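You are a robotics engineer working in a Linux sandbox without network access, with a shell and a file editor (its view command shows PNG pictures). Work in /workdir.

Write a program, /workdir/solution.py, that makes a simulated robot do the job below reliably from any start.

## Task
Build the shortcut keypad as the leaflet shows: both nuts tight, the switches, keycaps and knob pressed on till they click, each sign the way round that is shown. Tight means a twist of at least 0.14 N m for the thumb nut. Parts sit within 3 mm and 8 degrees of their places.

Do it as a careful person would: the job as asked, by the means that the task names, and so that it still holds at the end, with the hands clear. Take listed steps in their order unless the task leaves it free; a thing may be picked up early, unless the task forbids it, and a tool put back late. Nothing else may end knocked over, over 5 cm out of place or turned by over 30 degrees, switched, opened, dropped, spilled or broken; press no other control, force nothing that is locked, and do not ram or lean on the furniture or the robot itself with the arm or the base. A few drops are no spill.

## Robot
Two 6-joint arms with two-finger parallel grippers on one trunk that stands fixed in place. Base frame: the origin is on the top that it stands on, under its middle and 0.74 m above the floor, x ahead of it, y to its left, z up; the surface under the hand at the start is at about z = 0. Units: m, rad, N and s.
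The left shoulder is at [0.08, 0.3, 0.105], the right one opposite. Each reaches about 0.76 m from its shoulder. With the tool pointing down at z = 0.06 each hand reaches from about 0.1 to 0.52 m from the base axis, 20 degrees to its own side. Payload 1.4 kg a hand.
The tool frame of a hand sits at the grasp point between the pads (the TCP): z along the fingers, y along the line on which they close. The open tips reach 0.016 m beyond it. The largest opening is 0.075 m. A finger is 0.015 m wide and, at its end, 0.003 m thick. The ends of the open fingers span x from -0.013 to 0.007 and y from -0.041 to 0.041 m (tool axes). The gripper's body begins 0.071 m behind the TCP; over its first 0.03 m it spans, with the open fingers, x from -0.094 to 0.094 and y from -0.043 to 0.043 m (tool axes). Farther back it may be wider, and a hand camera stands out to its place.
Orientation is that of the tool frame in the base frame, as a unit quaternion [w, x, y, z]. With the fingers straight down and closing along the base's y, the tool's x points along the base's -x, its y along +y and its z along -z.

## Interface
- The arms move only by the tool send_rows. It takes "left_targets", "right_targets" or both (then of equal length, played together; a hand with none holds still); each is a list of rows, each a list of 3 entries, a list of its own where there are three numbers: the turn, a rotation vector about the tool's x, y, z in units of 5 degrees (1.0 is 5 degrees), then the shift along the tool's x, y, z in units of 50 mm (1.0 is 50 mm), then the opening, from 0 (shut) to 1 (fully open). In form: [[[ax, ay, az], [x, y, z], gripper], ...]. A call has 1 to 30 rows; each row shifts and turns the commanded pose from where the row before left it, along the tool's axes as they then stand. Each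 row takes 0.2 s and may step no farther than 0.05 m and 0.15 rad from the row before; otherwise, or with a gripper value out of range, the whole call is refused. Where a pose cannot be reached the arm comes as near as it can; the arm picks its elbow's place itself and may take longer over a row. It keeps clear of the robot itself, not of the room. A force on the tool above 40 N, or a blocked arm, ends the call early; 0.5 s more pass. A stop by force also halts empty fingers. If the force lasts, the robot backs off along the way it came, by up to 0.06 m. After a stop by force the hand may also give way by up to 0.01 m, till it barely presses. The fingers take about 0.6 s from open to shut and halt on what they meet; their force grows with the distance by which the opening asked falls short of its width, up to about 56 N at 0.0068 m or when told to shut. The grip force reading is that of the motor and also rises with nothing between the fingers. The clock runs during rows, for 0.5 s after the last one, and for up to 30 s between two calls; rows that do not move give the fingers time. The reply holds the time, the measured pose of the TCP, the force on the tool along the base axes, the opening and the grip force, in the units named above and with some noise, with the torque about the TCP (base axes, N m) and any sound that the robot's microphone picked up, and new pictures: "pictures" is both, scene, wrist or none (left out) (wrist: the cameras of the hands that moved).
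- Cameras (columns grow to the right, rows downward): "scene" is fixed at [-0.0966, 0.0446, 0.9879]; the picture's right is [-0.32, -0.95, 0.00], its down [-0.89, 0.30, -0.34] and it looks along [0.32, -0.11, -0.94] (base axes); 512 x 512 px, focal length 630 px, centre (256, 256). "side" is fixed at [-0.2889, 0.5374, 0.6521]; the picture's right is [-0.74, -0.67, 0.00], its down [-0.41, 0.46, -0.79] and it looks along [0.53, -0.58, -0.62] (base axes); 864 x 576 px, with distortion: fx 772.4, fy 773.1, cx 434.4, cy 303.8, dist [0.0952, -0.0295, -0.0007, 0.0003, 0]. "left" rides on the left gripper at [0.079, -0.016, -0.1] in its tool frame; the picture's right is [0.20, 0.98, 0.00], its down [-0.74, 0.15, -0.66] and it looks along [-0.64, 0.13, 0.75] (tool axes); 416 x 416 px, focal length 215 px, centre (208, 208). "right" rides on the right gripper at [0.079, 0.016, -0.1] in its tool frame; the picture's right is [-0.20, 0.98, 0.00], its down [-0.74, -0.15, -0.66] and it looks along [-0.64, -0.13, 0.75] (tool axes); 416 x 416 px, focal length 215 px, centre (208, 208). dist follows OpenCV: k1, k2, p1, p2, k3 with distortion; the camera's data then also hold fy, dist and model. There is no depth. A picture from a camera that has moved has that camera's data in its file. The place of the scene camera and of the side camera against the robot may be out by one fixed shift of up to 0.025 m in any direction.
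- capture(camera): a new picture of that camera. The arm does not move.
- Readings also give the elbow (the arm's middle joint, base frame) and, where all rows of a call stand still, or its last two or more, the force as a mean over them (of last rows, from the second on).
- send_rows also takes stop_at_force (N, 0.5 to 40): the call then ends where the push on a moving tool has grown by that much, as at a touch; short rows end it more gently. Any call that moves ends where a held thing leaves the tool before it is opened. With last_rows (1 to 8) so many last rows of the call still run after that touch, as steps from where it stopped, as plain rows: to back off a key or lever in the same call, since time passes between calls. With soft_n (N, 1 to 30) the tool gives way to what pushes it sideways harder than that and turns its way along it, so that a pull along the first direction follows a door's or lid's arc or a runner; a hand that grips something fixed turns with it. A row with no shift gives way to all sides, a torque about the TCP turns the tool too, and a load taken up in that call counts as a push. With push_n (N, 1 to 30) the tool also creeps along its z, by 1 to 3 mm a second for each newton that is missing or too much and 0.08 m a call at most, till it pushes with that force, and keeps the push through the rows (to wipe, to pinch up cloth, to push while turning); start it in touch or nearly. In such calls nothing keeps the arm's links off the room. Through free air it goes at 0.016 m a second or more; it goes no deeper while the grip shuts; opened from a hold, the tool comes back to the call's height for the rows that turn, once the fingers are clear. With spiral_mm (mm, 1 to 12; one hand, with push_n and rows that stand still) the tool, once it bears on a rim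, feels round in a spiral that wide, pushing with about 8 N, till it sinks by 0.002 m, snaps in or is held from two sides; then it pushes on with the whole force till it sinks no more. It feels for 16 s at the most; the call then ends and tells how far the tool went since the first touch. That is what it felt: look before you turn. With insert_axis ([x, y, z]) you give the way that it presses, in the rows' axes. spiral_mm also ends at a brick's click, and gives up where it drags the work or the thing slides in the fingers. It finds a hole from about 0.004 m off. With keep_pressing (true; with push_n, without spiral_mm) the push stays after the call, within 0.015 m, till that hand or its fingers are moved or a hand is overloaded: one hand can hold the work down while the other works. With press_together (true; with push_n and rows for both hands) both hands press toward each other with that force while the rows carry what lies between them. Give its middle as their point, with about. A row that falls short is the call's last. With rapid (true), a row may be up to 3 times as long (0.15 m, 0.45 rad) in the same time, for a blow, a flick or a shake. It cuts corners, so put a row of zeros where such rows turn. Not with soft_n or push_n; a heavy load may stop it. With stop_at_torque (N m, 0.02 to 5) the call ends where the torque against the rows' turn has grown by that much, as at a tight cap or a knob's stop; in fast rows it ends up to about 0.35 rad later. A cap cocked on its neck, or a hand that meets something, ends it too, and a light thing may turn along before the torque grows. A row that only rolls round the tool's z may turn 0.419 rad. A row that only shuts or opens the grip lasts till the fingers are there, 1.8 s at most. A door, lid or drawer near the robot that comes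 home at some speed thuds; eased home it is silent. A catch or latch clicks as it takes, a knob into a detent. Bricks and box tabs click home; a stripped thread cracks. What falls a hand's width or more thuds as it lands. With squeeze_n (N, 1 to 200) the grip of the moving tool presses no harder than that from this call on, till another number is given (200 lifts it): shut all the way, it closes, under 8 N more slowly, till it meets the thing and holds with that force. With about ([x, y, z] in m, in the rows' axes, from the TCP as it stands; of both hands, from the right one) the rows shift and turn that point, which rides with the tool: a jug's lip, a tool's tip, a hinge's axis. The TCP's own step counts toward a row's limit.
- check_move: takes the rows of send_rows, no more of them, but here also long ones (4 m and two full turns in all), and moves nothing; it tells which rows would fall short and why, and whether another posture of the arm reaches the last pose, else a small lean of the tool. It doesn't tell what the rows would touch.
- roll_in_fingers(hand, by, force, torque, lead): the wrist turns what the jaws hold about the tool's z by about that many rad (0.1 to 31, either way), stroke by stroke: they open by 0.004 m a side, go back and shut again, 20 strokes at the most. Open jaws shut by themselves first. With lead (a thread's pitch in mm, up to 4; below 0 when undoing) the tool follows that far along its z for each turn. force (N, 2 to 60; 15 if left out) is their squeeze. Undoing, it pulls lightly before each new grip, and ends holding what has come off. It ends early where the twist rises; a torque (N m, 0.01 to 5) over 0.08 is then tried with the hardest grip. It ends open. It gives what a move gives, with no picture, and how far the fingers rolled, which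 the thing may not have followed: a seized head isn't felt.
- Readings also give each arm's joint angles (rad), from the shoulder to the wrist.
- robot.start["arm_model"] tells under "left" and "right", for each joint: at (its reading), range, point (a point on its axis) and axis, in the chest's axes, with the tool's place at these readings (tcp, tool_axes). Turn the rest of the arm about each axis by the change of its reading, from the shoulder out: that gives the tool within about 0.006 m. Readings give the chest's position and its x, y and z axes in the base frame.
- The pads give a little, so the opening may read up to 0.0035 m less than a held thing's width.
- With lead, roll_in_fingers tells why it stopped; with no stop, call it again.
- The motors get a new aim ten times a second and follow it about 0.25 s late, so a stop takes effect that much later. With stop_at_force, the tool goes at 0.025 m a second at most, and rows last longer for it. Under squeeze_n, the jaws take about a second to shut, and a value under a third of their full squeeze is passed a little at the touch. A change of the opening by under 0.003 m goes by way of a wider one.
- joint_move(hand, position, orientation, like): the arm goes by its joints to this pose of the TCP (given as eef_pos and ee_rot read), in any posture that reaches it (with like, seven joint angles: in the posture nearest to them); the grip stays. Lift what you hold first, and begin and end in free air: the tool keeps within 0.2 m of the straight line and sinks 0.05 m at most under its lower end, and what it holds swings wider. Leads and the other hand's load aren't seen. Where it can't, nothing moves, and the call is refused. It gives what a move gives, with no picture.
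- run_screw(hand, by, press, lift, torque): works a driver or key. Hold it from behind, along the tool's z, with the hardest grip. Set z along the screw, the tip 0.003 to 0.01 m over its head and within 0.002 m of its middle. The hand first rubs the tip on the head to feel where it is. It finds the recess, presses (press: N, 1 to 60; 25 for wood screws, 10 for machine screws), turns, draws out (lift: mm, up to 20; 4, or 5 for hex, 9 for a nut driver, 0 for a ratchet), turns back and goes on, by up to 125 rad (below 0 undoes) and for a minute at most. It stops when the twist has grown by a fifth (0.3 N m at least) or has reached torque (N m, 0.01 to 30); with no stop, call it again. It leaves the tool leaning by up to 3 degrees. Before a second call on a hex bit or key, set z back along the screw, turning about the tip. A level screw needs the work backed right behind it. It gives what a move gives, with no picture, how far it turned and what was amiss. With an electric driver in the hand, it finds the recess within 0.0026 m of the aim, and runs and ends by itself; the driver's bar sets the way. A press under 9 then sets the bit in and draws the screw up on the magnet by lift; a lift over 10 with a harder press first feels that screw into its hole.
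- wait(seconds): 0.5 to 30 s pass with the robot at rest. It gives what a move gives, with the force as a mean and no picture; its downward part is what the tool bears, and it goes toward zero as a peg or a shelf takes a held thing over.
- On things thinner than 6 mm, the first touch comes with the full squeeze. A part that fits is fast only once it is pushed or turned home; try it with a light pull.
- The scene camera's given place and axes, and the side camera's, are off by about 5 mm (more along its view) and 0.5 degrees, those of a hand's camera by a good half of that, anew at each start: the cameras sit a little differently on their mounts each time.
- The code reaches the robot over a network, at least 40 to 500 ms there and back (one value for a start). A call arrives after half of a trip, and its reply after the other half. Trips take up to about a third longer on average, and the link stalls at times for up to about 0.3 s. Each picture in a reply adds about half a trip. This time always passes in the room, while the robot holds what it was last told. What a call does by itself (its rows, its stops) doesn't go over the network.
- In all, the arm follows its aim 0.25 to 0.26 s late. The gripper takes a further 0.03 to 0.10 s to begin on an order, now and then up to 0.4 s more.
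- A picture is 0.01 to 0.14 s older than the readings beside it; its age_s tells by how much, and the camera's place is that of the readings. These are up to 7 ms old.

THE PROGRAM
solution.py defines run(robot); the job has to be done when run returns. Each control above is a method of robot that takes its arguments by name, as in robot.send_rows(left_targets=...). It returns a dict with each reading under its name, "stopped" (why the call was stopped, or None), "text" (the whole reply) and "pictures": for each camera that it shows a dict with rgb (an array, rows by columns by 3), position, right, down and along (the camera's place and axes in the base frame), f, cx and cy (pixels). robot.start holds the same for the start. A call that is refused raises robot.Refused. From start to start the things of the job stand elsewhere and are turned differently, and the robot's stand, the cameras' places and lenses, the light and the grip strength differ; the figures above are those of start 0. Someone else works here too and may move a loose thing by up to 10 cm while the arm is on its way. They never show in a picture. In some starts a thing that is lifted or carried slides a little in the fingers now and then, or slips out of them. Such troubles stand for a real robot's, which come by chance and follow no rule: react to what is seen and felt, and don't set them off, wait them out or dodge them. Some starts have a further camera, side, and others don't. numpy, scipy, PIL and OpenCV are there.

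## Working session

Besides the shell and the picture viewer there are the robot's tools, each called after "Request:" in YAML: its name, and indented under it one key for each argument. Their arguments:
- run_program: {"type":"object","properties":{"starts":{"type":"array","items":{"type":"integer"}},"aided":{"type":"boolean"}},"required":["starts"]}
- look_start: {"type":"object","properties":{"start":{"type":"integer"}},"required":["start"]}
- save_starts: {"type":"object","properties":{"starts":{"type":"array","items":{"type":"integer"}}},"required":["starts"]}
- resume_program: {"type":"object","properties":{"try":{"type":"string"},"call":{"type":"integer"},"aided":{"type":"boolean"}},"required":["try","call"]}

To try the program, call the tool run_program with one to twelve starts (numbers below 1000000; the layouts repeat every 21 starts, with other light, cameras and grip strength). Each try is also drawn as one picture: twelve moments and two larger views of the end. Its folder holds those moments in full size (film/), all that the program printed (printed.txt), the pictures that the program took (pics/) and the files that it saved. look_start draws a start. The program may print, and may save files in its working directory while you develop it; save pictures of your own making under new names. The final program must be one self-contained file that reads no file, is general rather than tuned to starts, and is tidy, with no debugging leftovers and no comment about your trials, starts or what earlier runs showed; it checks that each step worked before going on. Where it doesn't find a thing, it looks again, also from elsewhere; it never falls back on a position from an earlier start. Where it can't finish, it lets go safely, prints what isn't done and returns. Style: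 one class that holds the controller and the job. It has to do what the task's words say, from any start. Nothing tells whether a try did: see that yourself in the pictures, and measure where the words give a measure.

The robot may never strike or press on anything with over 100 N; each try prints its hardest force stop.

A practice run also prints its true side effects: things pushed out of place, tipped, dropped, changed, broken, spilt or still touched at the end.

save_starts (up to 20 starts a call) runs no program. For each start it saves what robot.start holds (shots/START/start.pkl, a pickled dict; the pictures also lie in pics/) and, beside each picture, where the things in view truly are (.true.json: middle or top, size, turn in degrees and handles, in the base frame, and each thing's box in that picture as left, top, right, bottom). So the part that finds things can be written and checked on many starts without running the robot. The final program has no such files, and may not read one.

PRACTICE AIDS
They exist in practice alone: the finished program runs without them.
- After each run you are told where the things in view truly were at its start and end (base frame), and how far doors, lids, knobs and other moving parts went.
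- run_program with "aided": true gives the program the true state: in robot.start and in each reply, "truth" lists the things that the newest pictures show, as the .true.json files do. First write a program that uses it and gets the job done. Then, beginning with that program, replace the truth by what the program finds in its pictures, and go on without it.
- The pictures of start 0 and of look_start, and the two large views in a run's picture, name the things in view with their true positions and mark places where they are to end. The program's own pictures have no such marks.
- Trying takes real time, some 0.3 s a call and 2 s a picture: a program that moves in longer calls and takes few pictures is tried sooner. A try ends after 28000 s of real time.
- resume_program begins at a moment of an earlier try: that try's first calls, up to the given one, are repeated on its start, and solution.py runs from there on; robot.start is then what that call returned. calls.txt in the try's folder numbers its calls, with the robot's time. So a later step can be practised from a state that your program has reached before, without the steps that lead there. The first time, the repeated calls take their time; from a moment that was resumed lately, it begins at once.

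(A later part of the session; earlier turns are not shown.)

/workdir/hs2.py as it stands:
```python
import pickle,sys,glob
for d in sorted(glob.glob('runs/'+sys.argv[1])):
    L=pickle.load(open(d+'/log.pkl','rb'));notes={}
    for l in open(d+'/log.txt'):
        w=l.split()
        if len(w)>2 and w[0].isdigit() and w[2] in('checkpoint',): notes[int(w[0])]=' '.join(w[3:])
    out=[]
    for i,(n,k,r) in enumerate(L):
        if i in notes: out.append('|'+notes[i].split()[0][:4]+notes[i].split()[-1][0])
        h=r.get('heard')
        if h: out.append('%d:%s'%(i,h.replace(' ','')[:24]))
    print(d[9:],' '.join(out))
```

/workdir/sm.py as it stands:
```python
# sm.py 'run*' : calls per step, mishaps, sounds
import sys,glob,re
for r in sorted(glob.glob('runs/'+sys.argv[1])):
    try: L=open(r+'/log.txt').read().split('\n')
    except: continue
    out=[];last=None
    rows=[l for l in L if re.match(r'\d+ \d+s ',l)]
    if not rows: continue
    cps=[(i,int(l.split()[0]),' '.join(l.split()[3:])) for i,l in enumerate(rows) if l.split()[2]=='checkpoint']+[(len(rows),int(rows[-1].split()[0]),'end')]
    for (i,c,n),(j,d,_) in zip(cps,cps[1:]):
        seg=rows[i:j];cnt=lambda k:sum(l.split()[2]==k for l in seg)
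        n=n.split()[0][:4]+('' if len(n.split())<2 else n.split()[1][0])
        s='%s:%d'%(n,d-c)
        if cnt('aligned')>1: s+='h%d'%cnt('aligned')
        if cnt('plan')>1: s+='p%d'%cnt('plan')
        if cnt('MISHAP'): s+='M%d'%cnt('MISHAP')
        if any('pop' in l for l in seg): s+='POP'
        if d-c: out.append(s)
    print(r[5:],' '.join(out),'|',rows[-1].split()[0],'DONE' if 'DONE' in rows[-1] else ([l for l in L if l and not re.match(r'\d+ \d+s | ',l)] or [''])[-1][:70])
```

Request:
run_program:
  starts: [147,148,149,150,152,154,155,156,159,130,137,145]
  aided: true

```text
start 147: the program ran to its end; ended at 1777 s after 1401 calls; force stops 0; side effects: kp knob is still touched; picture: runs/061_start147/film.png
truly, at the start (base frame, m): keypad base middle [0.202, -0.019, 0.019], turned -92.0 degrees; circuit board middle [0.297, -0.05, 0.019], turned -90.0 degrees; switch plate middle [0.371, -0.051, 0.012], turned -85.0 degrees; thumb nut middle [0.233, 0.14, 0.007], turned -83.0 degrees; thumb nut middle [0.014, 0.071, 0.007], turned 162.0 degrees; red key switch middle [0.007, 0.189, 0.008], turned -52.0 degrees; blue key switch middle [0.358, 0.239, 0.008], turned 14.0 degrees; yellow key switch middle [0.068, 0.091, 0.008], turned -13.0 degrees; green key switch middle [0.037, 0.137, 0.008], turned -5.0 degrees; brown key switch middle [0.084, 0.023, 0.008], turned -74.0 degrees; teal keycap middle [0.093, -0.043, 0.006], turned 22.0 degrees; orange keycap middle [0.052, -0.096, 0.006], turned -179.0 degrees; purple keycap middle [0.203, -0.235, 0.006], turned 2.0 degrees; pink keycap middle [0.155, -0.318, 0.006], turned 169.0 degrees; cream keycap middle [0.202, -0.295, 0.006], turned 50.0 degrees; knurled knob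 middle [0.401, -0.263, 0.009], turned 60.0 degrees
truly, at the end (base frame, m): keypad base middle [0.201, -0.019, 0.019], turned -93.0 degrees; circuit board middle [0.208, -0.02, 0.027], turned -93.0 degrees; switch plate middle [0.208, -0.019, 0.023], turned -93.0 degrees; thumb nut middle [0.204, -0.114, 0.032], turned -110.0 degrees; thumb nut middle [0.213, 0.076, 0.032], turned 39.0 degrees; red key switch middle [0.211, 0.04, 0.028], turned 87.0 degrees; blue key switch middle [0.209, 0.016, 0.028], turned -3.0 degrees; yellow key switch middle [0.208, -0.008, 0.028], turned -93.0 degrees; green key switch middle [0.207, -0.032, 0.028], turned 87.0 degrees; brown key switch middle [0.206, -0.056, 0.028], turned -93.0 degrees; teal keycap middle [0.211, 0.04, 0.037], turned -92.0 degrees; orange keycap middle [0.209, 0.016, 0.037], turned -92.0 degrees; purple keycap middle [0.208, -0.008, 0.037], turned -93.0 degrees; pink keycap middle [0.207, -0.032, 0.037], turned -92.0 degrees; cream keycap middle [0.206, -0.056, 0.037], turned -93.0 degrees; knurled knob middle [0.206, -0.079, 0.062], turned 56.0 degrees
Trying again: the board slipped out of the fingers
Trying again: the red switch is not between the fingers
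Trying again: the red switch is not between the fingers
Trying again: the fingers missed the red switch
Trying again: the fingers missed the red switch
Trying again: the red switch is not between the fingers
cpu 79

start 148: the program ran to its end; ended at 1819 s after 1401 calls; force stops 0; side effects: none; picture: runs/061_start148/film.png
truly, at the start (base frame, m): keypad base middle [0.118, -0.071, 0.019], turned 93.0 degrees; circuit board middle [0.346, -0.059, 0.019], turned -87.0 degrees; switch plate middle [0.435, -0.059, 0.012], turned -91.0 degrees; thumb nut middle [0.439, 0.083, 0.007], turned -23.0 degrees; thumb nut middle [0.153, 0.262, 0.007], turned 134.0 degrees; red key switch middle [0.228, 0.185, 0.008], turned -138.0 degrees; blue key switch middle [0.187, -0.191, 0.008], turned -149.0 degrees; yellow key switch middle [0.242, -0.004, 0.008], turned 76.0 degrees; green key switch middle [0.333, 0.195, 0.008], turned -159.0 degrees; brown key switch middle [0.384, 0.224, 0.008], turned 126.0 degrees; teal keycap middle [0.031, -0.102, 0.006], turned 130.0 degrees; orange keycap middle [0.441, -0.281, 0.006], turned 76.0 degrees; purple keycap middle [0.195, -0.046, 0.006], turned 128.0 degrees; pink keycap middle [0.242, -0.353, 0.006], turned 48.0 degrees; cream keycap middle [0.286, -0.296, 0.006], turned -52.0 degrees; knurled knob middle [0.227, -0.131, 0.009], turned 48.0 degrees
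truly, at the end (base frame, m): keypad base middle [0.117, -0.069, 0.019], turned 93.0 degrees; circuit board middle [0.11, -0.07, 0.027], turned 93.0 degrees; switch plate middle [0.11, -0.069, 0.023], turned -87.0 degrees; thumb nut middle [0.115, -0.164, 0.032], turned -103.0 degrees; thumb nut middle [0.106, 0.026, 0.032], turned 9.0 degrees; red key switch middle [0.113, -0.13, 0.028], turned 3.0 degrees; blue key switch middle [0.267, -0.072, 0.008], turned 78.0 degrees; yellow key switch middle [0.11, -0.082, 0.028], turned 93.0 degrees; green key switch middle [0.109, -0.058, 0.028], turned -177.0 degrees; brown key switch middle [0.108, -0.034, 0.028], turned 93.0 degrees; teal keycap middle [0.113, -0.13, 0.037], turned 92.0 degrees; orange keycap middle [0.267, -0.072, 0.018], turned 3.0 degrees; purple keycap middle [0.195, -0.046, 0.006], turned 128.0 degrees; pink keycap middle [0.242, -0.353, 0.006], turned 48.0 degrees; cream keycap middle [0.286, -0.296, 0.006], turned -52.0 degrees; knurled knob middle [0.227, -0.131, 0.009], turned 48.0 degrees
Trying again: the keypad is not felt where the orange keycap belongs
Trying again: the keypad is not felt where the orange keycap belongs
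Trying again: the keypad is not felt where the orange keycap belongs
Trying again: the keypad is not felt where the orange keycap belongs
Trying again: the keypad is not felt where the orange keycap belongs
Trying again: the keypad is not felt where the orange keycap belongs
Trying again: the keypad is not felt where the orange keycap belongs
Trying again: the keypad is not felt where the orange keycap belongs
cpu 70

start 149: the program ran to its end; ended at 1725 s after 1080 calls; force stops 0; side effects: none; picture: runs/061_start149/film.png
truly, at the start (base frame, m): keypad base middle [0.234, -0.091, 0.019], turned -98.0 degrees; circuit board middle [0.354, -0.097, 0.019], turned -87.0 degrees; switch plate middle [0.45, -0.099, 0.012], turned -83.0 degrees; thumb nut middle [0.293, 0.19, 0.007], turned 117.0 degrees; thumb nut middle [0.172, 0.1, 0.007], turned -40.0 degrees; red key switch middle [0.343, 0.067, 0.008], turned 141.0 degrees; blue key switch middle [0.152, -0.017, 0.008], turned 84.0 degrees; yellow key switch middle [0.224, 0.099, 0.008], turned 83.0 degrees; green key switch middle [0.44, 0.115, 0.008], turned 96.0 degrees; brown key switch middle [0.329, 0.243, 0.008], turned 48.0 degrees; teal keycap middle [0.147, -0.178, 0.006], turned 31.0 degrees; orange keycap middle [0.207, -0.33, 0.006], turned 109.0 degrees; purple keycap middle [0.094, -0.134, 0.006], turned 49.0 degrees; pink keycap middle [0.428, -0.251, 0.006], turned 31.0 degrees; cream keycap middle [0.338, -0.415, 0.006], turned -48.0 degrees; knurled knob middle [0.3, -0.303, 0.009], turned -97.0 degrees
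truly, at the end (base frame, m): keypad base middle [0.233, -0.091, 0.019], turned -99.0 degrees; circuit board middle [0.24, -0.092, 0.027], turned -99.0 degrees; switch plate middle [0.24, -0.092, 0.023], turned -99.0 degrees; thumb nut middle [0.255, 0.002, 0.032], turned 72.0 degrees; thumb nut middle [0.225, -0.186, 0.032], turned -90.0 degrees; red key switch middle [0.249, -0.033, 0.028], turned 171.0 degrees; blue key switch middle [0.245, -0.057, 0.028], turned 81.0 degrees; yellow key switch middle [0.242, -0.08, 0.028], turned 171.0 degrees; green key switch middle [0.238, -0.104, 0.028], turned 171.0 degrees; brown key switch middle [0.234, -0.128, 0.028], turned -8.0 degrees; teal keycap middle [0.249, -0.033, 0.037], turned -99.0 degrees; orange keycap middle [0.245, -0.057, 0.037], turned -99.0 degrees; purple keycap middle [0.242, -0.08, 0.037], turned -99.0 degrees; pink keycap middle [0.238, -0.104, 0.037], turned -99.0 degrees; cream keycap middle [0.234, -0.128, 0.037], turned -99.0 degrees; knurled knob middle [0.23, -0.152, 0.034], turned -106.0 degrees
Trying again: the orange keycap is not between the fingers
The keypad is built.
cpu 71

start 150: the program ran to its end; ended at 1787 s after 1099 calls; force stops 0; side effects: none; picture: runs/061_start150/film.png
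truly, at the start (base frame, m): keypad base middle [0.215, -0.013, 0.019], turned -87.0 degrees; circuit board middle [0.343, 0.266, 0.009], turned 151.0 degrees; switch plate middle [0.399, -0.056, 0.012], turned -88.0 degrees; thumb nut middle [0.297, 0.13, 0.007], turned -127.0 degrees; thumb nut middle [0.247, 0.15, 0.007], turned -113.0 degrees; red key switch middle [0.347, 0.103, 0.008], turned 162.0 degrees; blue key switch middle [0.14, -0.02, 0.008], turned 60.0 degrees; yellow key switch middle [-0.004, 0.209, 0.008], turned -40.0 degrees; green key switch middle [0.285, 0.035, 0.008], turned -79.0 degrees; brown key switch middle [0.158, 0.153, 0.008], turned 165.0 degrees; teal keycap middle [0.36, -0.271, 0.006], turned -172.0 degrees; orange keycap middle [0.285, 0.07, 0.006], turned 109.0 degrees; purple keycap middle [0.121, -0.098, 0.006], turned 162.0 degrees; pink keycap middle [0.04, -0.077, 0.006], turned 85.0 degrees; cream keycap middle [0.248, -0.26, 0.006], turned -138.0 degrees; knurled knob middle [0.15, -0.26, 0.009], turned 16.0 degrees
truly, at the end (base frame, m): keypad base middle [0.214, -0.013, 0.019], turned -87.0 degrees; circuit board middle [0.221, -0.013, 0.027], turned -87.0 degrees; switch plate middle [0.221, -0.013, 0.023], turned -87.0 degrees; thumb nut middle [0.217, 0.082, 0.032], turned -156.0 degrees; thumb nut middle [0.226, -0.108, 0.032], turned -133.0 degrees; red key switch middle [0.218, 0.047, 0.028], turned -177.0 degrees; blue key switch middle [0.22, 0.023, 0.028], turned 93.0 degrees; yellow key switch middle [0.221, -0.001, 0.028], turned 93.0 degrees; green key switch middle [0.222, -0.025, 0.028], turned -87.0 degrees; brown key switch middle [0.223, -0.049, 0.028], turned -177.0 degrees; teal keycap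 middle [0.218, 0.047, 0.037], turned -88.0 degrees; orange keycap middle [0.22, 0.023, 0.037], turned -87.0 degrees; purple keycap middle [0.221, -0.001, 0.037], turned -87.0 degrees; pink keycap middle [0.222, -0.025, 0.037], turned -88.0 degrees; cream keycap middle [0.223, -0.049, 0.037], turned -87.0 degrees; knurled knob middle [0.224, -0.073, 0.034], turned -160.0 degrees
Trying again: the fingers missed the pink keycap
The keypad is built.
cpu 68

start 152: the program did not end by itself; ended at 1207 s after 899 calls; force stops 0; side effects: none; picture: runs/061_start152/film.png
truly, at the start (base frame, m): keypad base middle [0.226, 0.323, 0.019], turned -85.0 degrees; circuit board middle [0.166, 0.101, 0.009], turned -148.0 degrees; switch plate middle [0.44, 0.339, 0.012], turned -89.0 degrees; thumb nut middle [0.312, 0.394, 0.007], turned -63.0 degrees; thumb nut middle [0.329, 0.445, 0.007], turned 32.0 degrees; red key switch middle [0.363, 0.407, 0.008], turned 175.0 degrees; blue key switch middle [0.269, 0.542, 0.008], turned 44.0 degrees; yellow key switch middle [0.028, 0.488, 0.008], turned 165.0 degrees; green key switch middle [0.416, 0.571, 0.008], turned -122.0 degrees; brown key switch middle [0.143, 0.243, 0.008], turned 34.0 degrees; teal keycap middle [0.381, 0.151, 0.006], turned -118.0 degrees; orange keycap middle [0.413, 0.023, 0.006], turned 80.0 degrees; purple keycap middle [0.302, 0.027, 0.006], turned -105.0 degrees; cream keycap middle [0.435, 0.146, 0.006], turned -101.0 degrees; knurled knob middle [0.336, 0.145, 0.009], turned -81.0 degrees; output transformer middle [0.39, -0.19, 0.022], turned -90.0 degrees
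truly, at the end (base frame, m): keypad base middle [0.225, 0.323, 0.019], turned -84.0 degrees; circuit board middle [0.231, 0.324, 0.027], turned -84.0 degrees; switch plate middle [0.231, 0.324, 0.023], turned -84.0 degrees; thumb nut middle [0.241, 0.229, 0.032], turned 24.0 degrees; thumb nut middle [0.222, 0.418, 0.032], turned 121.0 degrees; red key switch middle [0.226, 0.383, 0.027], turned -175.0 degrees; blue key switch middle [0.228, 0.36, 0.028], turned 5.0 degrees; yellow key switch middle [0.23, 0.336, 0.028], turned 96.0 degrees; green key switch middle [0.233, 0.312, 0.028], turned -175.0 degrees; brown key switch middle [0.235, 0.288, 0.027], turned 96.0 degrees; teal keycap middle [0.226, 0.383, 0.037], turned -84.0 degrees; orange keycap middle [0.228, 0.36, 0.037], turned -84.0 degrees; purple keycap middle [0.23, 0.336, 0.037], turned -85.0 degrees; pink keycap middle [0.233, 0.312, 0.037], turned -85.0 degrees; cream keycap middle [0.235, 0.288, 0.037], turned -84.0 degrees; knurled knob middle [0.237, 0.264, 0.034], turned -45.0 degrees

start 154: the program ran to its end; ended at 1699 s after 1038 calls; force stops 0; side effects: none; picture: runs/061_start154/film.png
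truly, at the start (base frame, m): keypad base middle [0.248, 0.164, 0.019], turned -88.0 degrees; circuit board middle [0.362, 0.27, 0.018], turned 74.0 degrees; switch plate middle [0.424, 0.194, 0.012], turned -97.0 degrees; thumb nut middle [0.11, 0.218, 0.007], turned -30.0 degrees; thumb nut middle [0.165, 0.267, 0.007], turned -56.0 degrees; red key switch middle [0.158, 0.127, 0.008], turned 171.0 degrees; blue key switch middle [0.222, 0.328, 0.008], turned -24.0 degrees; yellow key switch middle [0.398, 0.485, 0.008], turned 75.0 degrees; green key switch middle [0.451, 0.34, 0.008], turned -58.0 degrees; brown key switch middle [0.183, 0.445, 0.008], turned -142.0 degrees; teal keycap middle [0.317, 0.036, 0.006], turned 131.0 degrees; orange keycap middle [0.249, 0.0, 0.006], turned 75.0 degrees; purple keycap middle [0.401, -0.021, 0.006], turned -180.0 degrees; pink keycap middle [0.221, -0.098, 0.006], turned 108.0 degrees; cream keycap middle [0.046, 0.159, 0.006], turned -148.0 degrees; knurled knob middle [0.119, -0.013, 0.009], turned 148.0 degrees
truly, at the end (base frame, m): keypad base middle [0.247, 0.164, 0.019], turned -88.0 degrees; circuit board middle [0.253, 0.164, 0.027], turned -88.0 degrees; switch plate middle [0.253, 0.164, 0.023], turned -88.0 degrees; thumb nut middle [0.251, 0.259, 0.032], turned -2.0 degrees; thumb nut middle [0.256, 0.069, 0.032], turned -92.0 degrees; red key switch middle [0.252, 0.224, 0.028], turned -88.0 degrees; yellow key switch middle [0.253, 0.176, 0.028], turned 2.0 degrees; green key switch middle [0.254, 0.152, 0.028], turned -88.0 degrees; brown key switch middle [0.254, 0.128, 0.028], turned -178.0 degrees; teal keycap middle [0.252, 0.224, 0.037], turned -89.0 degrees; orange keycap middle [0.252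, 0.2, 0.037], turned -88.0 degrees; purple keycap middle [0.253, 0.176, 0.037], turned -88.0 degrees; pink keycap middle [0.254, 0.152, 0.037], turned -88.0 degrees; cream keycap middle [0.254, 0.128, 0.037], turned -89.0 degrees; knurled knob middle [0.255, 0.104, 0.034], turned 148.0 degrees; amplifier chassis middle [0.31, -0.52, 0.054], turned -90.0 degrees
The keypad is built.
cpu 64

start 155: the program ran to its end; ended at 2522 s after 1411 calls; force stops 0; side effects: none; picture: runs/061_start155/film.png
truly, at the start (base frame, m): keypad base middle [0.245, -0.097, 0.019], turned -88.0 degrees; circuit board middle [0.347, -0.05, 0.019], turned -90.0 degrees; switch plate middle [0.444, -0.081, 0.012], turned -91.0 degrees; thumb nut middle [0.156, -0.057, 0.007], turned -140.0 degrees; thumb nut middle [0.171, 0.258, 0.007], turned -149.0 degrees; red key switch middle [0.336, 0.105, 0.008], turned 78.0 degrees; blue key switch middle [0.416, 0.086, 0.008], turned 12.0 degrees; yellow key switch middle [0.044, 0.104, 0.008], turned 140.0 degrees; green key switch middle [0.457, 0.051, 0.008], turned 83.0 degrees; brown key switch middle [0.306, 0.195, 0.008], turned 145.0 degrees; teal keycap middle [0.415, -0.248, 0.006], turned -149.0 degrees; orange keycap middle [0.226, -0.363, 0.006], turned 136.0 degrees; purple keycap middle [0.317, -0.233, 0.006], turned 66.0 degrees; pink keycap middle [0.149, -0.106, 0.006], turned -177.0 degrees; cream keycap middle [0.37, -0.318, 0.006], turned 175.0 degrees; knurled knob middle [0.249, -0.278, 0.009], turned 130.0 degrees
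truly, at the end (base frame, m): keypad base middle [0.244, -0.097, 0.019], turned -88.0 degrees; circuit board middle [0.251, -0.097, 0.027], turned -88.0 degrees; switch plate middle [0.251, -0.097, 0.023], turned -89.0 degrees; thumb nut middle [0.248, -0.002, 0.032], turned -168.0 degrees; thumb nut middle [0.253, -0.192, 0.032], turned 118.0 degrees; red key switch middle [0.249, -0.037, 0.028], turned 92.0 degrees; blue key switch middle [0.25, -0.061, 0.028], turned 2.0 degrees; yellow key switch middle [0.251, -0.085, 0.028], turned 91.0 degrees; green key switch middle [0.251, -0.109, 0.028], turned -179.0 degrees; brown key switch middle [0.372, -0.316, 0.008], turned 163.0 degrees; teal keycap middle [0.249, -0.037, 0.037], turned -89.0 degrees; orange keycap middle [0.25, -0.061, 0.037], turned -89.0 degrees; purple keycap middle [0.251, -0.085, 0.037], turned -89.0 degrees; pink keycap middle [0.251, -0.109, 0.037], turned -89.0 degrees; cream keycap middle [0.372, -0.316, 0.018], turned 175.0 degrees; knurled knob middle [0.252, -0.157, 0.034], turned 128.0 degrees
Trying again: the plate is not between the fingers
Trying again: the keypad is not felt where the cream keycap belongs
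Trying again: the keypad is not felt where the cream keycap belongs
Trying again: the keypad is not felt where the cream keycap belongs
Trying again: the keypad is not felt where the cream keycap belongs
Trying again: the keypad is not felt where the cream keycap belongs
Trying again: the keypad is not felt where the cream keycap belongs
Trying again: the keypad is not felt where the cream keycap belongs
Trying again: the keypad is not felt where the cream keycap belongs
Trying again: the keypad is not felt where the cream keycap belongs
Trying again: the keypad is not felt where the cream keycap belongs
Trying again: the keypad is not felt where the cream keycap belongs
Trying again: the keypad is not felt where the cream keycap belongs
Trying again: the keypad is not felt where the cream keycap belongs
Trying again: the keypad is not felt where the cream keycap belongs
cpu 98

start 156: the program ran to its end; ended at 2680 s after 1645 calls; force stops 0; side effects: none; picture: runs/061_start156/film.png
truly, at the start (base frame, m): keypad base middle [0.239, -0.114, 0.019], turned -91.0 degrees; circuit board middle [0.366, 0.194, 0.009], turned 88.0 degrees; switch plate middle [0.436, -0.097, 0.012], turned -99.0 degrees; thumb nut middle [0.271, 0.144, 0.007], turned 61.0 degrees; thumb nut middle [0.21, 0.037, 0.007], turned 147.0 degrees; red key switch middle [0.13, 0.013, 0.008], turned -80.0 degrees; blue key switch middle [0.282, 0.034, 0.008], turned 146.0 degrees; yellow key switch middle [0.132, -0.058, 0.008], turned -81.0 degrees; green key switch middle [0.196, 0.185, 0.008], turned 50.0 degrees; brown key switch middle [0.152, 0.129, 0.008], turned 8.0 degrees; teal keycap middle [0.388, -0.314, 0.006], turned -107.0 degrees; orange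 keycap middle [0.15, -0.184, 0.006], turned -102.0 degrees; purple keycap middle [0.172, -0.233, 0.006], turned -76.0 degrees; pink keycap middle [0.166, -0.32, 0.006], turned 54.0 degrees; cream keycap middle [0.295, -0.338, 0.006], turned 145.0 degrees; knurled knob middle [0.338, -0.175, 0.009], turned -53.0 degrees
truly, at the end (base frame, m): keypad base middle [0.236, -0.114, 0.019], turned -92.0 degrees; circuit board middle [0.243, -0.115, 0.027], turned -92.0 degrees; switch plate middle [0.243, -0.115, 0.023], turned -92.0 degrees; thumb nut middle [0.24, -0.209, 0.032], turned 112.0 degrees; thumb nut middle [0.246, -0.019, 0.032], turned 109.0 degrees; red key switch middle [0.245, -0.055, 0.027], turned -92.0 degrees; blue key switch middle [0.244, -0.079, 0.028], turned 178.0 degrees; yellow key switch middle [0.243, -0.103, 0.028], turned -92.0 degrees; brown key switch middle [0.3, -0.341, 0.008], turned 147.0 degrees; teal keycap middle [0.245, -0.055, 0.037], turned -92.0 degrees; orange keycap middle [0.244, -0.079, 0.037], turned -92.0 degrees; purple keycap middle [0.243, -0.103, 0.037], turned -92.0 degrees; pink keycap middle [0.331, 0.02, 0.018], turned 135.0 degrees; cream keycap middle [0.31, -0.347, 0.009], turned 147.0 degrees; knurled knob middle [0.241, -0.175, 0.034], turned -52.0 degrees; plug-in capacitor middle [0.305, -0.532, 0.037], turned -90.0 degrees
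Trying again: the brown switch does not sit in its place
Trying again: the green switch does not sit in its place
cpu 87

start 159: the program ran to its end; ended at 1547 s after 1097 calls; force stops 0; side effects: none; picture: runs/061_start159/film.png
truly, at the start (base frame, m): keypad base middle [0.266, 0.108, 0.019], turned -88.0 degrees; circuit board middle [0.35, 0.091, 0.019], turned -93.0 degrees; switch plate middle [0.427, 0.1, 0.012], turned -90.0 degrees; thumb nut middle [0.27, 0.317, 0.007], turned 86.0 degrees; thumb nut middle [0.172, 0.367, 0.007], turned -2.0 degrees; red key switch middle [0.192, 0.245, 0.008], turned 68.0 degrees; blue key switch middle [0.414, 0.313, 0.008], turned -66.0 degrees; yellow key switch middle [0.274, 0.262, 0.008], turned 55.0 degrees; green key switch middle [0.325, 0.375, 0.008], turned -124.0 degrees; brown key switch middle [0.368, 0.376, 0.008], turned 18.0 degrees; teal keycap middle [0.161, 0.078, 0.006], turned -172.0 degrees; orange keycap middle [0.143, 0.145, 0.006], turned 105.0 degrees; purple keycap middle [0.332, -0.051, 0.006], turned 90.0 degrees; pink keycap middle [0.104, 0.096, 0.006], turned -47.0 degrees; cream keycap middle [0.068, -0.136, 0.006], turned 161.0 degrees; knurled knob middle [0.149, -0.084, 0.009], turned 171.0 degrees
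truly, at the end (base frame, m): keypad base middle [0.265, 0.108, 0.019], turned -89.0 degrees; circuit board middle [0.272, 0.109, 0.027], turned -89.0 degrees; switch plate middle [0.272, 0.109, 0.023], turned -89.0 degrees; thumb nut middle [0.27, 0.203, 0.032], turned 64.0 degrees; thumb nut middle [0.274, 0.013, 0.032], turned -28.0 degrees; red key switch middle [0.271, 0.169, 0.028], turned 92.0 degrees; blue key switch middle [0.271, 0.145, 0.028], turned -88.0 degrees; yellow key switch middle [0.272, 0.121, 0.028], turned 91.0 degrees; green key switch middle [0.272, 0.097, 0.028], turned -179.0 degrees; brown key switch middle [0.273, 0.073, 0.028], turned 8.0 degrees; teal keycap middle [0.271, 0.169, 0.037], turned -89.0 degrees; orange keycap middle [0.271, 0.145, 0.037], turned -88.0 degrees; purple keycap middle [0.272, 0.121, 0.037], turned -89.0 degrees; pink keycap middle [0.272, 0.097, 0.037], turned -89.0 degrees; cream keycap middle [0.273, 0.073, 0.037], turned -89.0 degrees; knurled knob middle [0.273, 0.049, 0.034], turned 172.0 degrees
Trying again: the first nut slipped out of the fingers
Trying again: the purple keycap slipped out of the fingers
The keypad is built.
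cpu 66

start 130: the program ran to its end; ended at 1481 s after 995 calls; force stops 0; side effects: none; picture: runs/061_start130/film.png
truly, at the start (base frame, m): keypad base middle [0.197, -0.121, 0.019], turned -1.0 degrees; circuit board middle [0.377, 0.032, 0.015], turned -106.0 degrees; switch plate middle [0.419, -0.099, 0.012], turned -89.0 degrees; thumb nut middle [0.237, 0.086, 0.007], turned 18.0 degrees; thumb nut middle [0.295, 0.24, 0.007], turned 139.0 degrees; red key switch middle [0.125, -0.007, 0.008], turned 159.0 degrees; blue key switch middle [0.282, -0.271, 0.008], turned -159.0 degrees; yellow key switch middle [0.288, -0.045, 0.008], turned -152.0 degrees; green key switch middle [0.107, 0.137, 0.008], turned 30.0 degrees; brown key switch middle [0.298, 0.002, 0.008], turned 175.0 degrees; teal keycap middle [0.123, -0.385, 0.006], turned 31.0 degrees; orange keycap middle [0.171, -0.305, 0.006], turned -69.0 degrees; purple keycap middle [0.247, -0.031, 0.006], turned -33.0 degrees; pink keycap middle [0.144, -0.261, 0.006], turned -88.0 degrees; cream keycap middle [0.178, -0.216, 0.006], turned 90.0 degrees; knurled knob middle [0.225, -0.36, 0.009], turned -159.0 degrees
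truly, at the end (base frame, m): keypad base middle [0.197, -0.121, 0.019], turned -1.0 degrees; circuit board middle [0.197, -0.114, 0.027], turned -1.0 degrees; switch plate middle [0.197, -0.114, 0.023], turned 179.0 degrees; thumb nut middle [0.102, -0.113, 0.032], turned -23.0 degrees; thumb nut middle [0.292, -0.115, 0.032], turned 109.0 degrees; red key switch middle [0.137, -0.113, 0.028], turned 89.0 degrees; blue key switch middle [0.161, -0.114, 0.028], turned 179.0 degrees; yellow key switch middle [0.185, -0.114, 0.028], turned 179.0 degrees; green key switch middle [0.209, -0.114, 0.028], turned -1.0 degrees; brown key switch middle [0.233, -0.115, 0.027], turned 180.0 degrees; teal keycap middle [0.137, -0.113, 0.037], turned -1.0 degrees; orange keycap middle [0.161, -0.114, 0.037], turned -1.0 degrees; purple keycap middle [0.185, -0.114, 0.037], turned -1.0 degrees; pink keycap middle [0.209, -0.114, 0.037], turned -1.0 degrees; cream keycap middle [0.233, -0.115, 0.037], turned 0.0 degrees; knurled knob middle [0.257, -0.115, 0.034], turned -162.0 degrees
Stopped: the switch under the cream keycap has come loose
Not done: cream keycap
cpu 61

start 137: the program ran to its end; ended at 1802 s after 1222 calls; force stops 0; side effects: none; picture: runs/061_start137/film.png
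truly, at the start (base frame, m): keypad base middle [0.232, -0.081, 0.019], turned -77.0 degrees; circuit board middle [0.352, -0.102, 0.019], turned -95.0 degrees; switch plate middle [0.455, -0.108, 0.01], turned -85.0 degrees; thumb nut middle [0.045, 0.073, 0.007], turned 32.0 degrees; thumb nut middle [0.341, 0.089, 0.007], turned -116.0 degrees; red key switch middle [0.234, -0.259, 0.008], turned -53.0 degrees; blue key switch middle [0.417, 0.141, 0.008], turned -136.0 degrees; yellow key switch middle [0.312, 0.141, 0.008], turned -30.0 degrees; green key switch middle [0.104, 0.176, 0.008], turned -142.0 degrees; brown key switch middle [0.16, 0.108, 0.008], turned 77.0 degrees; teal keycap middle [0.137, -0.035, 0.006], turned 95.0 degrees; orange keycap middle [0.26, -0.38, 0.006], turned 161.0 degrees; purple keycap middle [0.139, -0.246, 0.006], turned -72.0 degrees; pink keycap middle [0.289, -0.229, 0.006], turned 1.0 degrees; cream keycap middle [0.397, -0.317, 0.006], turned -53.0 degrees; knurled knob middle [0.116, -0.15, 0.009], turned -84.0 degrees
truly, at the end (base frame, m): keypad base middle [0.23, -0.082, 0.019], turned -77.0 degrees; circuit board middle [0.237, -0.08, 0.027], turned -77.0 degrees; switch plate middle [0.237, -0.08, 0.023], turned 103.0 degrees; thumb nut middle [0.258, -0.173, 0.032], turned -19.0 degrees; thumb nut middle [0.216, 0.012, 0.032], turned -162.0 degrees; red key switch middle [0.224, -0.021, 0.028], turned -77.0 degrees; blue key switch middle [0.229, -0.045, 0.028], turned -167.0 degrees; yellow key switch middle [0.234, -0.068, 0.028], turned -77.0 degrees; green key switch middle [0.24, -0.092, 0.028], turned -77.0 degrees; brown key switch middle [0.245, -0.115, 0.028], turned 14.0 degrees; teal keycap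 middle [0.224, -0.021, 0.037], turned -77.0 degrees; orange keycap middle [0.229, -0.045, 0.037], turned -77.0 degrees; purple keycap middle [0.234, -0.068, 0.037], turned -76.0 degrees; pink keycap middle [0.24, -0.092, 0.037], turned -77.0 degrees; cream keycap middle [0.245, -0.115, 0.037], turned -77.0 degrees; knurled knob middle [0.251, -0.138, 0.034], turned -127.0 degrees
Trying again: the green switch is not between the fingers
The keypad is built.
cpu 76

start 145: the program ran to its end; ended at 1114 s after 1388 calls; force stops 0; side effects: none; picture: runs/061_start145/film.png
truly, at the start (base frame, m): keypad base middle [0.238, -0.069, 0.019], turned -91.0 degrees; circuit board middle [0.383, -0.226, 0.015], turned 131.0 degrees; switch plate middle [0.453, -0.126, 0.012], turned -84.0 degrees; thumb nut middle [0.346, -0.093, 0.007], turned -158.0 degrees; thumb nut middle [0.1, 0.03, 0.007], turned 75.0 degrees; red key switch middle [0.389, 0.02, 0.008], turned -174.0 degrees; blue key switch middle [0.146, 0.138, 0.008], turned 93.0 degrees; yellow key switch middle [0.266, 0.188, 0.008], turned 3.0 degrees; green key switch middle [0.345, 0.138, 0.008], turned -83.0 degrees; brown key switch middle [0.484, 0.08, 0.008], turned -172.0 degrees; teal keycap middle [0.268, -0.308, 0.006], turned 100.0 degrees; orange keycap middle [0.14, -0.306, 0.006], turned -122.0 degrees; purple keycap middle [0.089, -0.122, 0.006], turned -67.0 degrees; pink keycap middle [0.239, -0.238, 0.006], turned 54.0 degrees; cream keycap middle [0.154, -0.115, 0.006], turned -146.0 degrees; knurled knob middle [0.285, 0.131, 0.009], turned -142.0 degrees
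truly, at the end (base frame, m): keypad base middle [0.237, -0.07, 0.019], turned -91.0 degrees; circuit board middle [0.244, -0.07, 0.027], turned -91.0 degrees; switch plate middle [0.244, -0.07, 0.023], turned -91.0 degrees; thumb nut middle [0.242, -0.165, 0.032], turned 164.0 degrees; thumb nut middle [0.245, 0.025, 0.032], turned 44.0 degrees; red key switch middle [0.245, -0.01, 0.028], turned 90.0 degrees; blue key switch middle [0.245, -0.034, 0.028], turned -1.0 degrees; yellow key switch middle [0.244, -0.058, 0.028], turned -1.0 degrees; green key switch middle [0.244, -0.082, 0.028], turned 179.0 degrees; brown key switch middle [0.398, 0.078, 0.008], turned 136.0 degrees; teal keycap middle [0.268, -0.308, 0.006], turned 100.0 degrees; orange keycap middle [0.14, -0.306, 0.006], turned -122.0 degrees; purple keycap middle [0.089, -0.122, 0.006], turned -67.0 degrees; pink keycap middle [0.239, -0.238, 0.006], turned 54.0 degrees; cream keycap middle [0.154, -0.115, 0.006], turned -146.0 degrees; knurled knob middle [0.285, 0.131, 0.009], turned -142.0 degrees
Trying again: the brown switch slipped out of the fingers
Stopped: no hand can reach the brown switch
Not done: brown switch, teal keycap, orange keycap, purple keycap, pink keycap, cream keycap, knob
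cpu 59
```

```bash
cd /workdir; python sm.py '061*' 2>&1| cut -c1-260; grep -H -E "BUILT|PROVOKED|STUCK" runs/061*/log.txt | cut -c6-70; ls -la runs/061_start152 | head -30; tail -3 runs/061_start152/log.txt | cut -c1-200; cat runs/061_start152/printed.txt; dmesg 2>/dev/null | tail -5
```

```text
061_start130 boar:32 plat:31 firsn:110 secon:116 yells:129POP blues:35 reds:37 grees:35 brows:45 tealk:49p2 orank:55p2 purpk:26 pinkk:77p2 creak:26 knob:61p2 creak:101POP | 995 
061_start137 boar:42 plat:53p2 firsn:135p2 secon:116 yells:138POP blues:47 reds:37 grees:94p3M1 brows:32 tealk:54p2 orank:31 purpk:63p2 pinkk:48p2 creak:38p2 knob:53p2 creak:120POP firsn:24 secon:33POP brows:34 | 1222 DONE
061_start145 boar:31 plat:29 firsn:104 secon:106 yells:134POP blues:46 reds:43 grees:49h2 brows:816p2M1 | 1388 
061_start147 boar:75p2M1 plat:32 firsn:231p2 secon:106 yells:140POP blues:36 reds:347p8M5 grees:40 brows:41 tealk:46p2 orank:33 purpk:65p3 pinkk:99p3 creak:57p2 knob:20 | 1398 
061_start148 boar:45h2 plat:27 firsn:221 secon:164 yells:250POP blues:32 reds:35 grees:33 brows:44 tealk:49p2 orank:468h2p13M8POP | 1398 
061_start149 boar:37 plat:28 firsn:113 secon:155p3 yells:122POP blues:30 reds:56 grees:62p2 brows:71p2 tealk:34 orank:122p2M1 purpk:50p2 pinkk:50p2 creak:60p3 knob:50p2 creak:10POP | 1080 DONE
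061_start150 boar:47h2 plat:33 firsn:105 secon:108 yells:130POP blues:30 reds:120POP grees:28 brows:37 tealk:31 orank:53p2 purpk:31 pinkk:63p2M1 creak:29 knob:90p3 creak:94POP brows:40POP | 1099 DONE
061_start152 boar:28 plat:39 firsn:103 secon:98 yells:114POP blues:35 reds:35 grees:42 brows:56p2 tealk:31 orank:29 purpk:33 pinkk:50p2 creak:26 knob:49p2 creak:98POP | 896 
061_start154 boar:33 plat:33 firsn:172p2 secon:120 yells:125POP blues:33 reds:33 grees:39 brows:36 tealk:30 orank:31 purpk:52p2 pinkk:57p2 creak:29 knob:51p2 creak:93POP brows:41POP | 1038 DONE
061_start155 boar:33 plat:66p2M1 firsn:106 secon:136p3 yells:119POP blues:41 reds:34 grees:55p2 brows:64h2p2 tealk:27 orank:28 purpk:47p2 pinkk:29 creak:29 knob:51p2 creak:89POP brows:414p15M14POP | 1398 
061_start156 boar:62h2p2 plat:28 firsn:113h2 secon:104 yells:116POP blues:35 reds:31 grees:36 brows:113POP tealk:30 orank:59p2 purpk:25 pinkk:46p2 creak:38p2 knob:53p2 creak:85POP brows:215h3p2POP firsn:141M2POP secon:26 grees:9 | 1395 
061_start159 boar:31 plat:33 firsn:137p2M1 secon:114 yells:129POP blues:38 reds:31 grees:31 brows:35 tealk:41p2 orank:55p2 purpk:164p7M1 pinkk:27 creak:30 knob:52p2 creak:88POP brows:31 | 1097 DONE
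061_start130/log.txt:867 1269s BUILT [('switch pl', 21, 25), ('th
061_start130/log.txt:892 1311s PROVOKED 0
061_start130/log.txt:990 1468s STUCK the switch under the cream k
061_start137/log.txt:992 1457s BUILT [('switch pl', 21, 25), ('th
061_start137/log.txt:1009 1481s PROVOKED 1
061_start137/log.txt:1222 1801s REBUILT [('switch pl', 21, 25), (
061_start145/log.txt:1388 971s STUCK no hand can reach the brown 
061_start149/log.txt:1051 1682s BUILT [('switch pl', 21, 25), ('t
061_start149/log.txt:1068 1708s PROVOKED 1
061_start149/log.txt:1080 1724s REBUILT [('switch pl', 21, 25), (
061_start150/log.txt:946 1551s BUILT [('switch pl', 21, 25), ('th
061_start150/log.txt:963 1579s PROVOKED 1
061_start150/log.txt:1099 1786s REBUILT [('switch pl', 21, 25), (
061_start152/log.txt:779 1056s BUILT [('switch pl', 21, 25), ('th
061_start152/log.txt:796 1076s PROVOKED 1
061_start154/log.txt:884 1445s BUILT [('switch pl', 21, 25), ('th
061_start154/log.txt:902 1476s PROVOKED 1
061_start154/log.txt:1038 1698s REBUILT [('switch pl', 21, 25), (
061_start155/log.txt:876 1479s BUILT [('switch pl', 21, 25), ('th
061_start155/log.txt:893 1509s PROVOKED 1
061_start156/log.txt:897 1448s BUILT [('switch pl', 21, 25), ('th
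061_start156/log.txt:917 1485s PROVOKED 1
061_start159/log.txt:958 1352s BUILT [('switch pl', 21, 25), ('th
061_start159/log.txt:976 1379s PROVOKED 1
061_start159/log.txt:1097 1546s REBUILT [('switch pl', 21, 25), (
total 34484
drwxr-xr-x   4 agent agent     4096 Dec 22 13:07 .
drwxr-xr-x 151 agent agent     4096 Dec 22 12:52 ..
-rw-r--r--   1 agent agent    19944 Jan  1  1970 calls.txt
-rw-r--r--   1 agent agent   999349 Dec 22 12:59 cp_blue_switch.pkl
-rw-r--r--   1 agent agent   997536 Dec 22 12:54 cp_board.pkl
-rw-r--r--   1 agent agent  1000289 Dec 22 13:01 cp_brown_switch.pkl
-rw-r--r--   1 agent agent  1002522 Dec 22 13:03 cp_cream_keycap.pkl
-rw-r--r--   1 agent agent   998343 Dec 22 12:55 cp_first_nut.pkl
-rw-r--r--   1 agent agent   999971 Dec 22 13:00 cp_green_switch.pkl
-rw-r--r--   1 agent agent  1002197 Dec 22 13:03 cp_knob.pkl
-rw-r--r--   1 agent agent  1000925 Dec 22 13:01 cp_orange_keycap.pkl
-rw-r--r--   1 agent agent  1001561 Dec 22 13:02 cp_pink_keycap.pkl
-rw-r--r--   1 agent agent   998025 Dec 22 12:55 cp_plate.pkl
-rw-r--r--   1 agent agent  1001243 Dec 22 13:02 cp_purple_keycap.pkl
-rw-r--r--   1 agent agent   999653 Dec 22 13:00 cp_red_switch.pkl
-rw-r--r--   1 agent agent   998671 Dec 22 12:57 cp_second_nut.pkl
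-rw-r--r--   1 agent agent  1000607 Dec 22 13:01 cp_teal_keycap.pkl
-rw-r--r--   1 agent agent   999009 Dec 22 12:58 cp_yellow_switch.pkl
drwxr-xr-x   2 agent agent     4096 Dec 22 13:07 film
-rw-r--r--   1 agent agent  1190798 Jan  1  1970 film.png
-rw-r--r--   1 agent agent    34915 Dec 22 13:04 log.txt
drwxr-xr-x   2 agent agent    12288 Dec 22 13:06 pics
-rw-r--r--   1 agent agent        0 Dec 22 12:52 printed.txt
-rw-r--r--   1 agent agent     1321 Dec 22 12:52 solution.py
-rw-r--r--   1 agent agent 18997931 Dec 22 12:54 state.pkl
891 1195s   trim [-0.1 -0.7 -0.0 -1.4] [0.0 -0.0 0.0 0.0 0.0 0.0] [7.8 -8.8 5.6 -5.1 5.6 8.7]
892 1197s descend -0.01 4.0 5.6
896 1201s pressed cream keycap 9 ['snap', 'pop', 'pop']
```

```bash
cd /workdir; tail -2 runs/061_start152/calls.txt; python hs2.py '061_start1[0345][03-9]' | sed 's/|boarb.*|yells/yells/' | cut -c1-620; for s in 130 137 150 154 155 156 159; do echo "== $s"; sed -n '/PROVOKED/,$p' runs/061_start$s/log.txt | grep -E "pull|PROV|MISH|STUCK" | head -12 | cut -c1-110; done
```

```text
898 1201.4 s check_move
899 1207.4 s send_rows
start130 yells 352:snap 354:pop 393:snap |blues 480:snap |reds 517:snap |grees 552:snap |brows 598:snap |tealk 647:snap |orank 702:snap |purpk 728:snap |pinkk 805:snap |creak 831:snap |knobk 861:snap 876:pop |creak
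start137 yells 419:snap 422:pop 465:snap |blues 557:snap |reds 595:snap |grees 689:snap |brows 721:snap |tealk 776:snap |orank 807:snap |purpk 870:snap |pinkk 918:snap |creak 956:snap |knobk 986:snap 1009:pop 1010:pop |creak 1050:snap 1122:snap 1123:pop |firsn 1137:pop |secon 1160:snap |brows 1217:snap
start145 yells 335:snap 338:pop 379:snap |blues 478:snap |reds 520:snap |grees 569:snap |brows
start147 yells 515:snap 517:pop 560:snap |blues 646:snap |reds 994:snap |grees 1034:snap |brows 1075:snap |tealk 1122:snap |orank 1155:snap |purpk 1220:snap |pinkk 1319:snap |creak 1376:snap |knobk
start148 yells 524:snap 526:pop 639:snap |blues 766:snap |reds 801:snap |grees 834:snap |brows 878:snap |tealk 928:snap |orank 954:snap,pop 1029:pop 1043:snap 1076:snap 1077:pop 1144:pop 1145:snap
start149 yells 390:snap 391:pop 431:snap |blues 512:snap |reds 569:snap |grees 631:snap |brows 702:snap |tealk 736:snap |orank 858:snap |purpk 908:snap |pinkk 958:snap |creak 1018:snap |knobk 1045:snap 1068:pop |creak 1075:snap
start150 yells 358:snap 360:pop 398:snap |blues 480:snap |reds 514:snap 516:pop 556:snap |grees 628:snap |brows 664:snap |tealk 697:snap |orank 750:snap |purpk 781:snap |pinkk 844:snap |creak 873:snap |knobk 940:snap 962:pop |creak 1051:pop |brows 1065:snap 1094:snap
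start154 yells 424:snap 426:pop 467:snap |blues 543:snap |reds 576:snap |grees 616:snap |brows 651:snap |tealk 682:snap |orank 713:snap |purpk 765:snap |pinkk 822:snap |creak 851:snap |knobk 878:snap 901:pop |creak 989:pop |brows 1003:snap 1033:snap
start155 yells 402:snap 404:pop 443:snap |blues 528:snap |reds 561:snap |grees 617:snap |brows 681:snap |tealk 709:snap |orank 737:snap |purpk 784:snap |pinkk 813:snap |creak 842:snap |knobk 870:snap 892:pop |creak 976:pop 977:snap |brows
start156 yells 365:snap 367:pop 407:snap |blues 485:snap |reds 516:snap |grees 552:snap |brows 581:snap 582:pop 619:snap |tealk 696:snap |orank 755:snap |purpk 780:snap |pinkk 826:snap |creak 864:snap |knobk 891:snap 916:pop |creak 996:pop 997:snap |brows 1065:pop 1080:snap 1090:pop 1211:pop |firsn 1311:pop,pop 1312:snap |secon |grees
start159 yells 379:snap 381:pop 419:snap |blues 509:snap |reds 540:snap |grees 570:snap |brows 606:snap |tealk 648:snap |orank 703:snap |purpk 867:snap |pinkk 894:snap |creak 924:snap |knobk 952:snap 975:pop |creak 1057:snap 1058:pop |brows 1092:snap
== 130
892 1311s PROVOKED 0
981 1450s pull 18.0 0.00 [0.4 -0.2 4.5 -0.6 0.3 17.7] 1.3 -0.02
982 1452s pull 18.0 3.0 [0.5 0.1 4.7 -0.5 0.2 17.7] -0.20 -0.02
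983 1453s pull 18.0 6.0 [0.3 0.9 6.1 -0.2 0.2 17.7] 0.10 0.02
984 1454s pull 18.0 9.0 [0.3 0.5 9.6 -0.2 0.2 17.7] -0.60 -0.02
985 1456s pull 30.0 0.00 [0.4 0.6 4.4 -0.2 0.0 29.9] 1.4 0.02
986 1458s pull 30.0 3.0 [0.3 0.8 4.4 -0.1 0.0 29.9] -0.50 -0.03
987 1459s pull 30.0 6.0 [0.5 -0.0 6.7 -0.1 0.0 29.9] -0.20 -0.01
988 1460s pull 30.0 9.0 [0.6 -0.7 11.6 -0.2 0.0 29.9] -0.60 -0.03
990 1468s STUCK the switch under the cream keycap has come loose
== 137
1009 1481s PROVOKED 1
1121 1644s pull 18.0 0.00 [-0.1 -0.8 0.3 -0.0 0.2 16.0] 1.6 -0.26
1122 1645s pull 18.0 3.0 [0.5 -1.7 0.6 -0.1 0.2 16.1] -4.2 -0.37
1123 1646s pull 18.0 6.0 [0.3 -1.2 3.6 -0.3 0.1 16.8] -0.50 0.00
== 150
963 1579s PROVOKED 1
1049 1701s pull 18.0 0.00 [-0.1 -0.2 0.2 -0.1 0.4 16.0] -0.20 -0.25
1050 1702s pull 18.0 3.0 [0.5 -0.2 0.5 -0.0 0.1 16.1] -1.9 -0.33
1051 1704s pull 18.0 6.0 [0.3 0.4 3.4 -0.2 0.1 17.6] -2.1 0.00
== 154
902 1476s PROVOKED 1
987 1614s pull 18.0 0.00 [0.1 0.1 -0.6 0.0 0.3 15.9] 1.1 -0.28
988 1615s pull 18.0 3.0 [-0.4 -0.3 -0.1 -0.0 0.4 16.1] -0.90 -0.26
989 1616s pull 18.0 6.0 [1.0 0.0 3.8 0.0 0.3 17.2] -0.20 0.00
== 155
893 1509s PROVOKED 1
974 1631s pull 18.0 0.00 [-0.1 0.1 0.3 0.1 0.4 16.0] 0.80 -0.30
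975 1632s pull 18.0 3.0 [0.6 -0.5 0.5 -0.1 0.2 16.0] -0.60 -0.32
976 1633s pull 18.0 6.0 [0.5 0.2 4.3 -0.2 0.0 17.2] 0.30 -0.06
1001 1676s MISHAP the keypad is not felt where the cream keycap belongs ['snap', 'pop', 'pop', 'snap'] | z0-16
1032 1740s MISHAP the keypad is not felt where the cream keycap belongs ['snap', 'pop', 'pop', 'snap'] | z0-16
1064 1805s MISHAP the keypad is not felt where the cream keycap belongs ['snap', 'pop', 'pop', 'snap'] | z0-16
1096 1869s MISHAP the keypad is not felt where the cream keycap belongs ['snap', 'pop', 'pop', 'snap'] | z0-16
1126 1932s MISHAP the keypad is not felt where the cream keycap belongs ['snap', 'pop', 'pop', 'snap'] | z0-16
1156 1994s MISHAP the keypad is not felt where the cream keycap belongs ['snap', 'pop', 'pop', 'snap'] | z0-16
1188 2059s MISHAP the keypad is not felt where the cream keycap belongs ['snap', 'pop', 'pop', 'snap'] | z0-16
1217 2119s MISHAP the keypad is not felt where the cream keycap belongs ['snap', 'pop', 'pop', 'snap'] | z0-16
== 156
917 1485s PROVOKED 1
995 1599s pull 18.0 0.00 [-0.5 -0.4 0.3 -0.2 0.3 16.2] -0.50 -0.27
996 1600s pull 18.0 3.0 [0.1 -0.6 0.6 -0.2 0.1 16.9] -0.60 -0.04
1211 1932s pull 18.0 0.00 [-0.6 -1.1 0.8 0.1 0.1 16.8] 1.4 -0.13
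1238 1978s MISHAP the brown switch does not sit in its place ['pop', 'snap', 'pop', 'pop'] | z25-38 t0 [240.0 
1309 2082s pull 18.0 0.00 [-0.5 -0.1 0.2 0.4 0.5 16.4] -0.30 -0.30
1310 2083s pull 18.0 3.0 [0.5 -0.6 0.5 0.2 0.3 16.4] -0.30 -0.27
1311 2084s pull 18.0 6.0 [0.1 0.0 4.1 -0.0 0.1 17.4] -0.60 -0.01
1334 2124s MISHAP the green switch does not sit in its place ['pop', 'snap', 'pop', 'pop', 'pop', 'pop', 'snap
== 159
976 1379s PROVOKED 1
1056 1481s pull 18.0 0.00 [-0.2 0.0 0.2 0.0 -0.0 16.1] 0.00 -0.29
1057 1482s pull 18.0 3.0 [-0.7 -0.5 0.7 -0.0 0.1 16.1] -4.2 -0.43
1058 1483s pull 18.0 6.0 [1.1 0.8 5.5 0.1 -0.1 17.0] -0.80 -0.04
```

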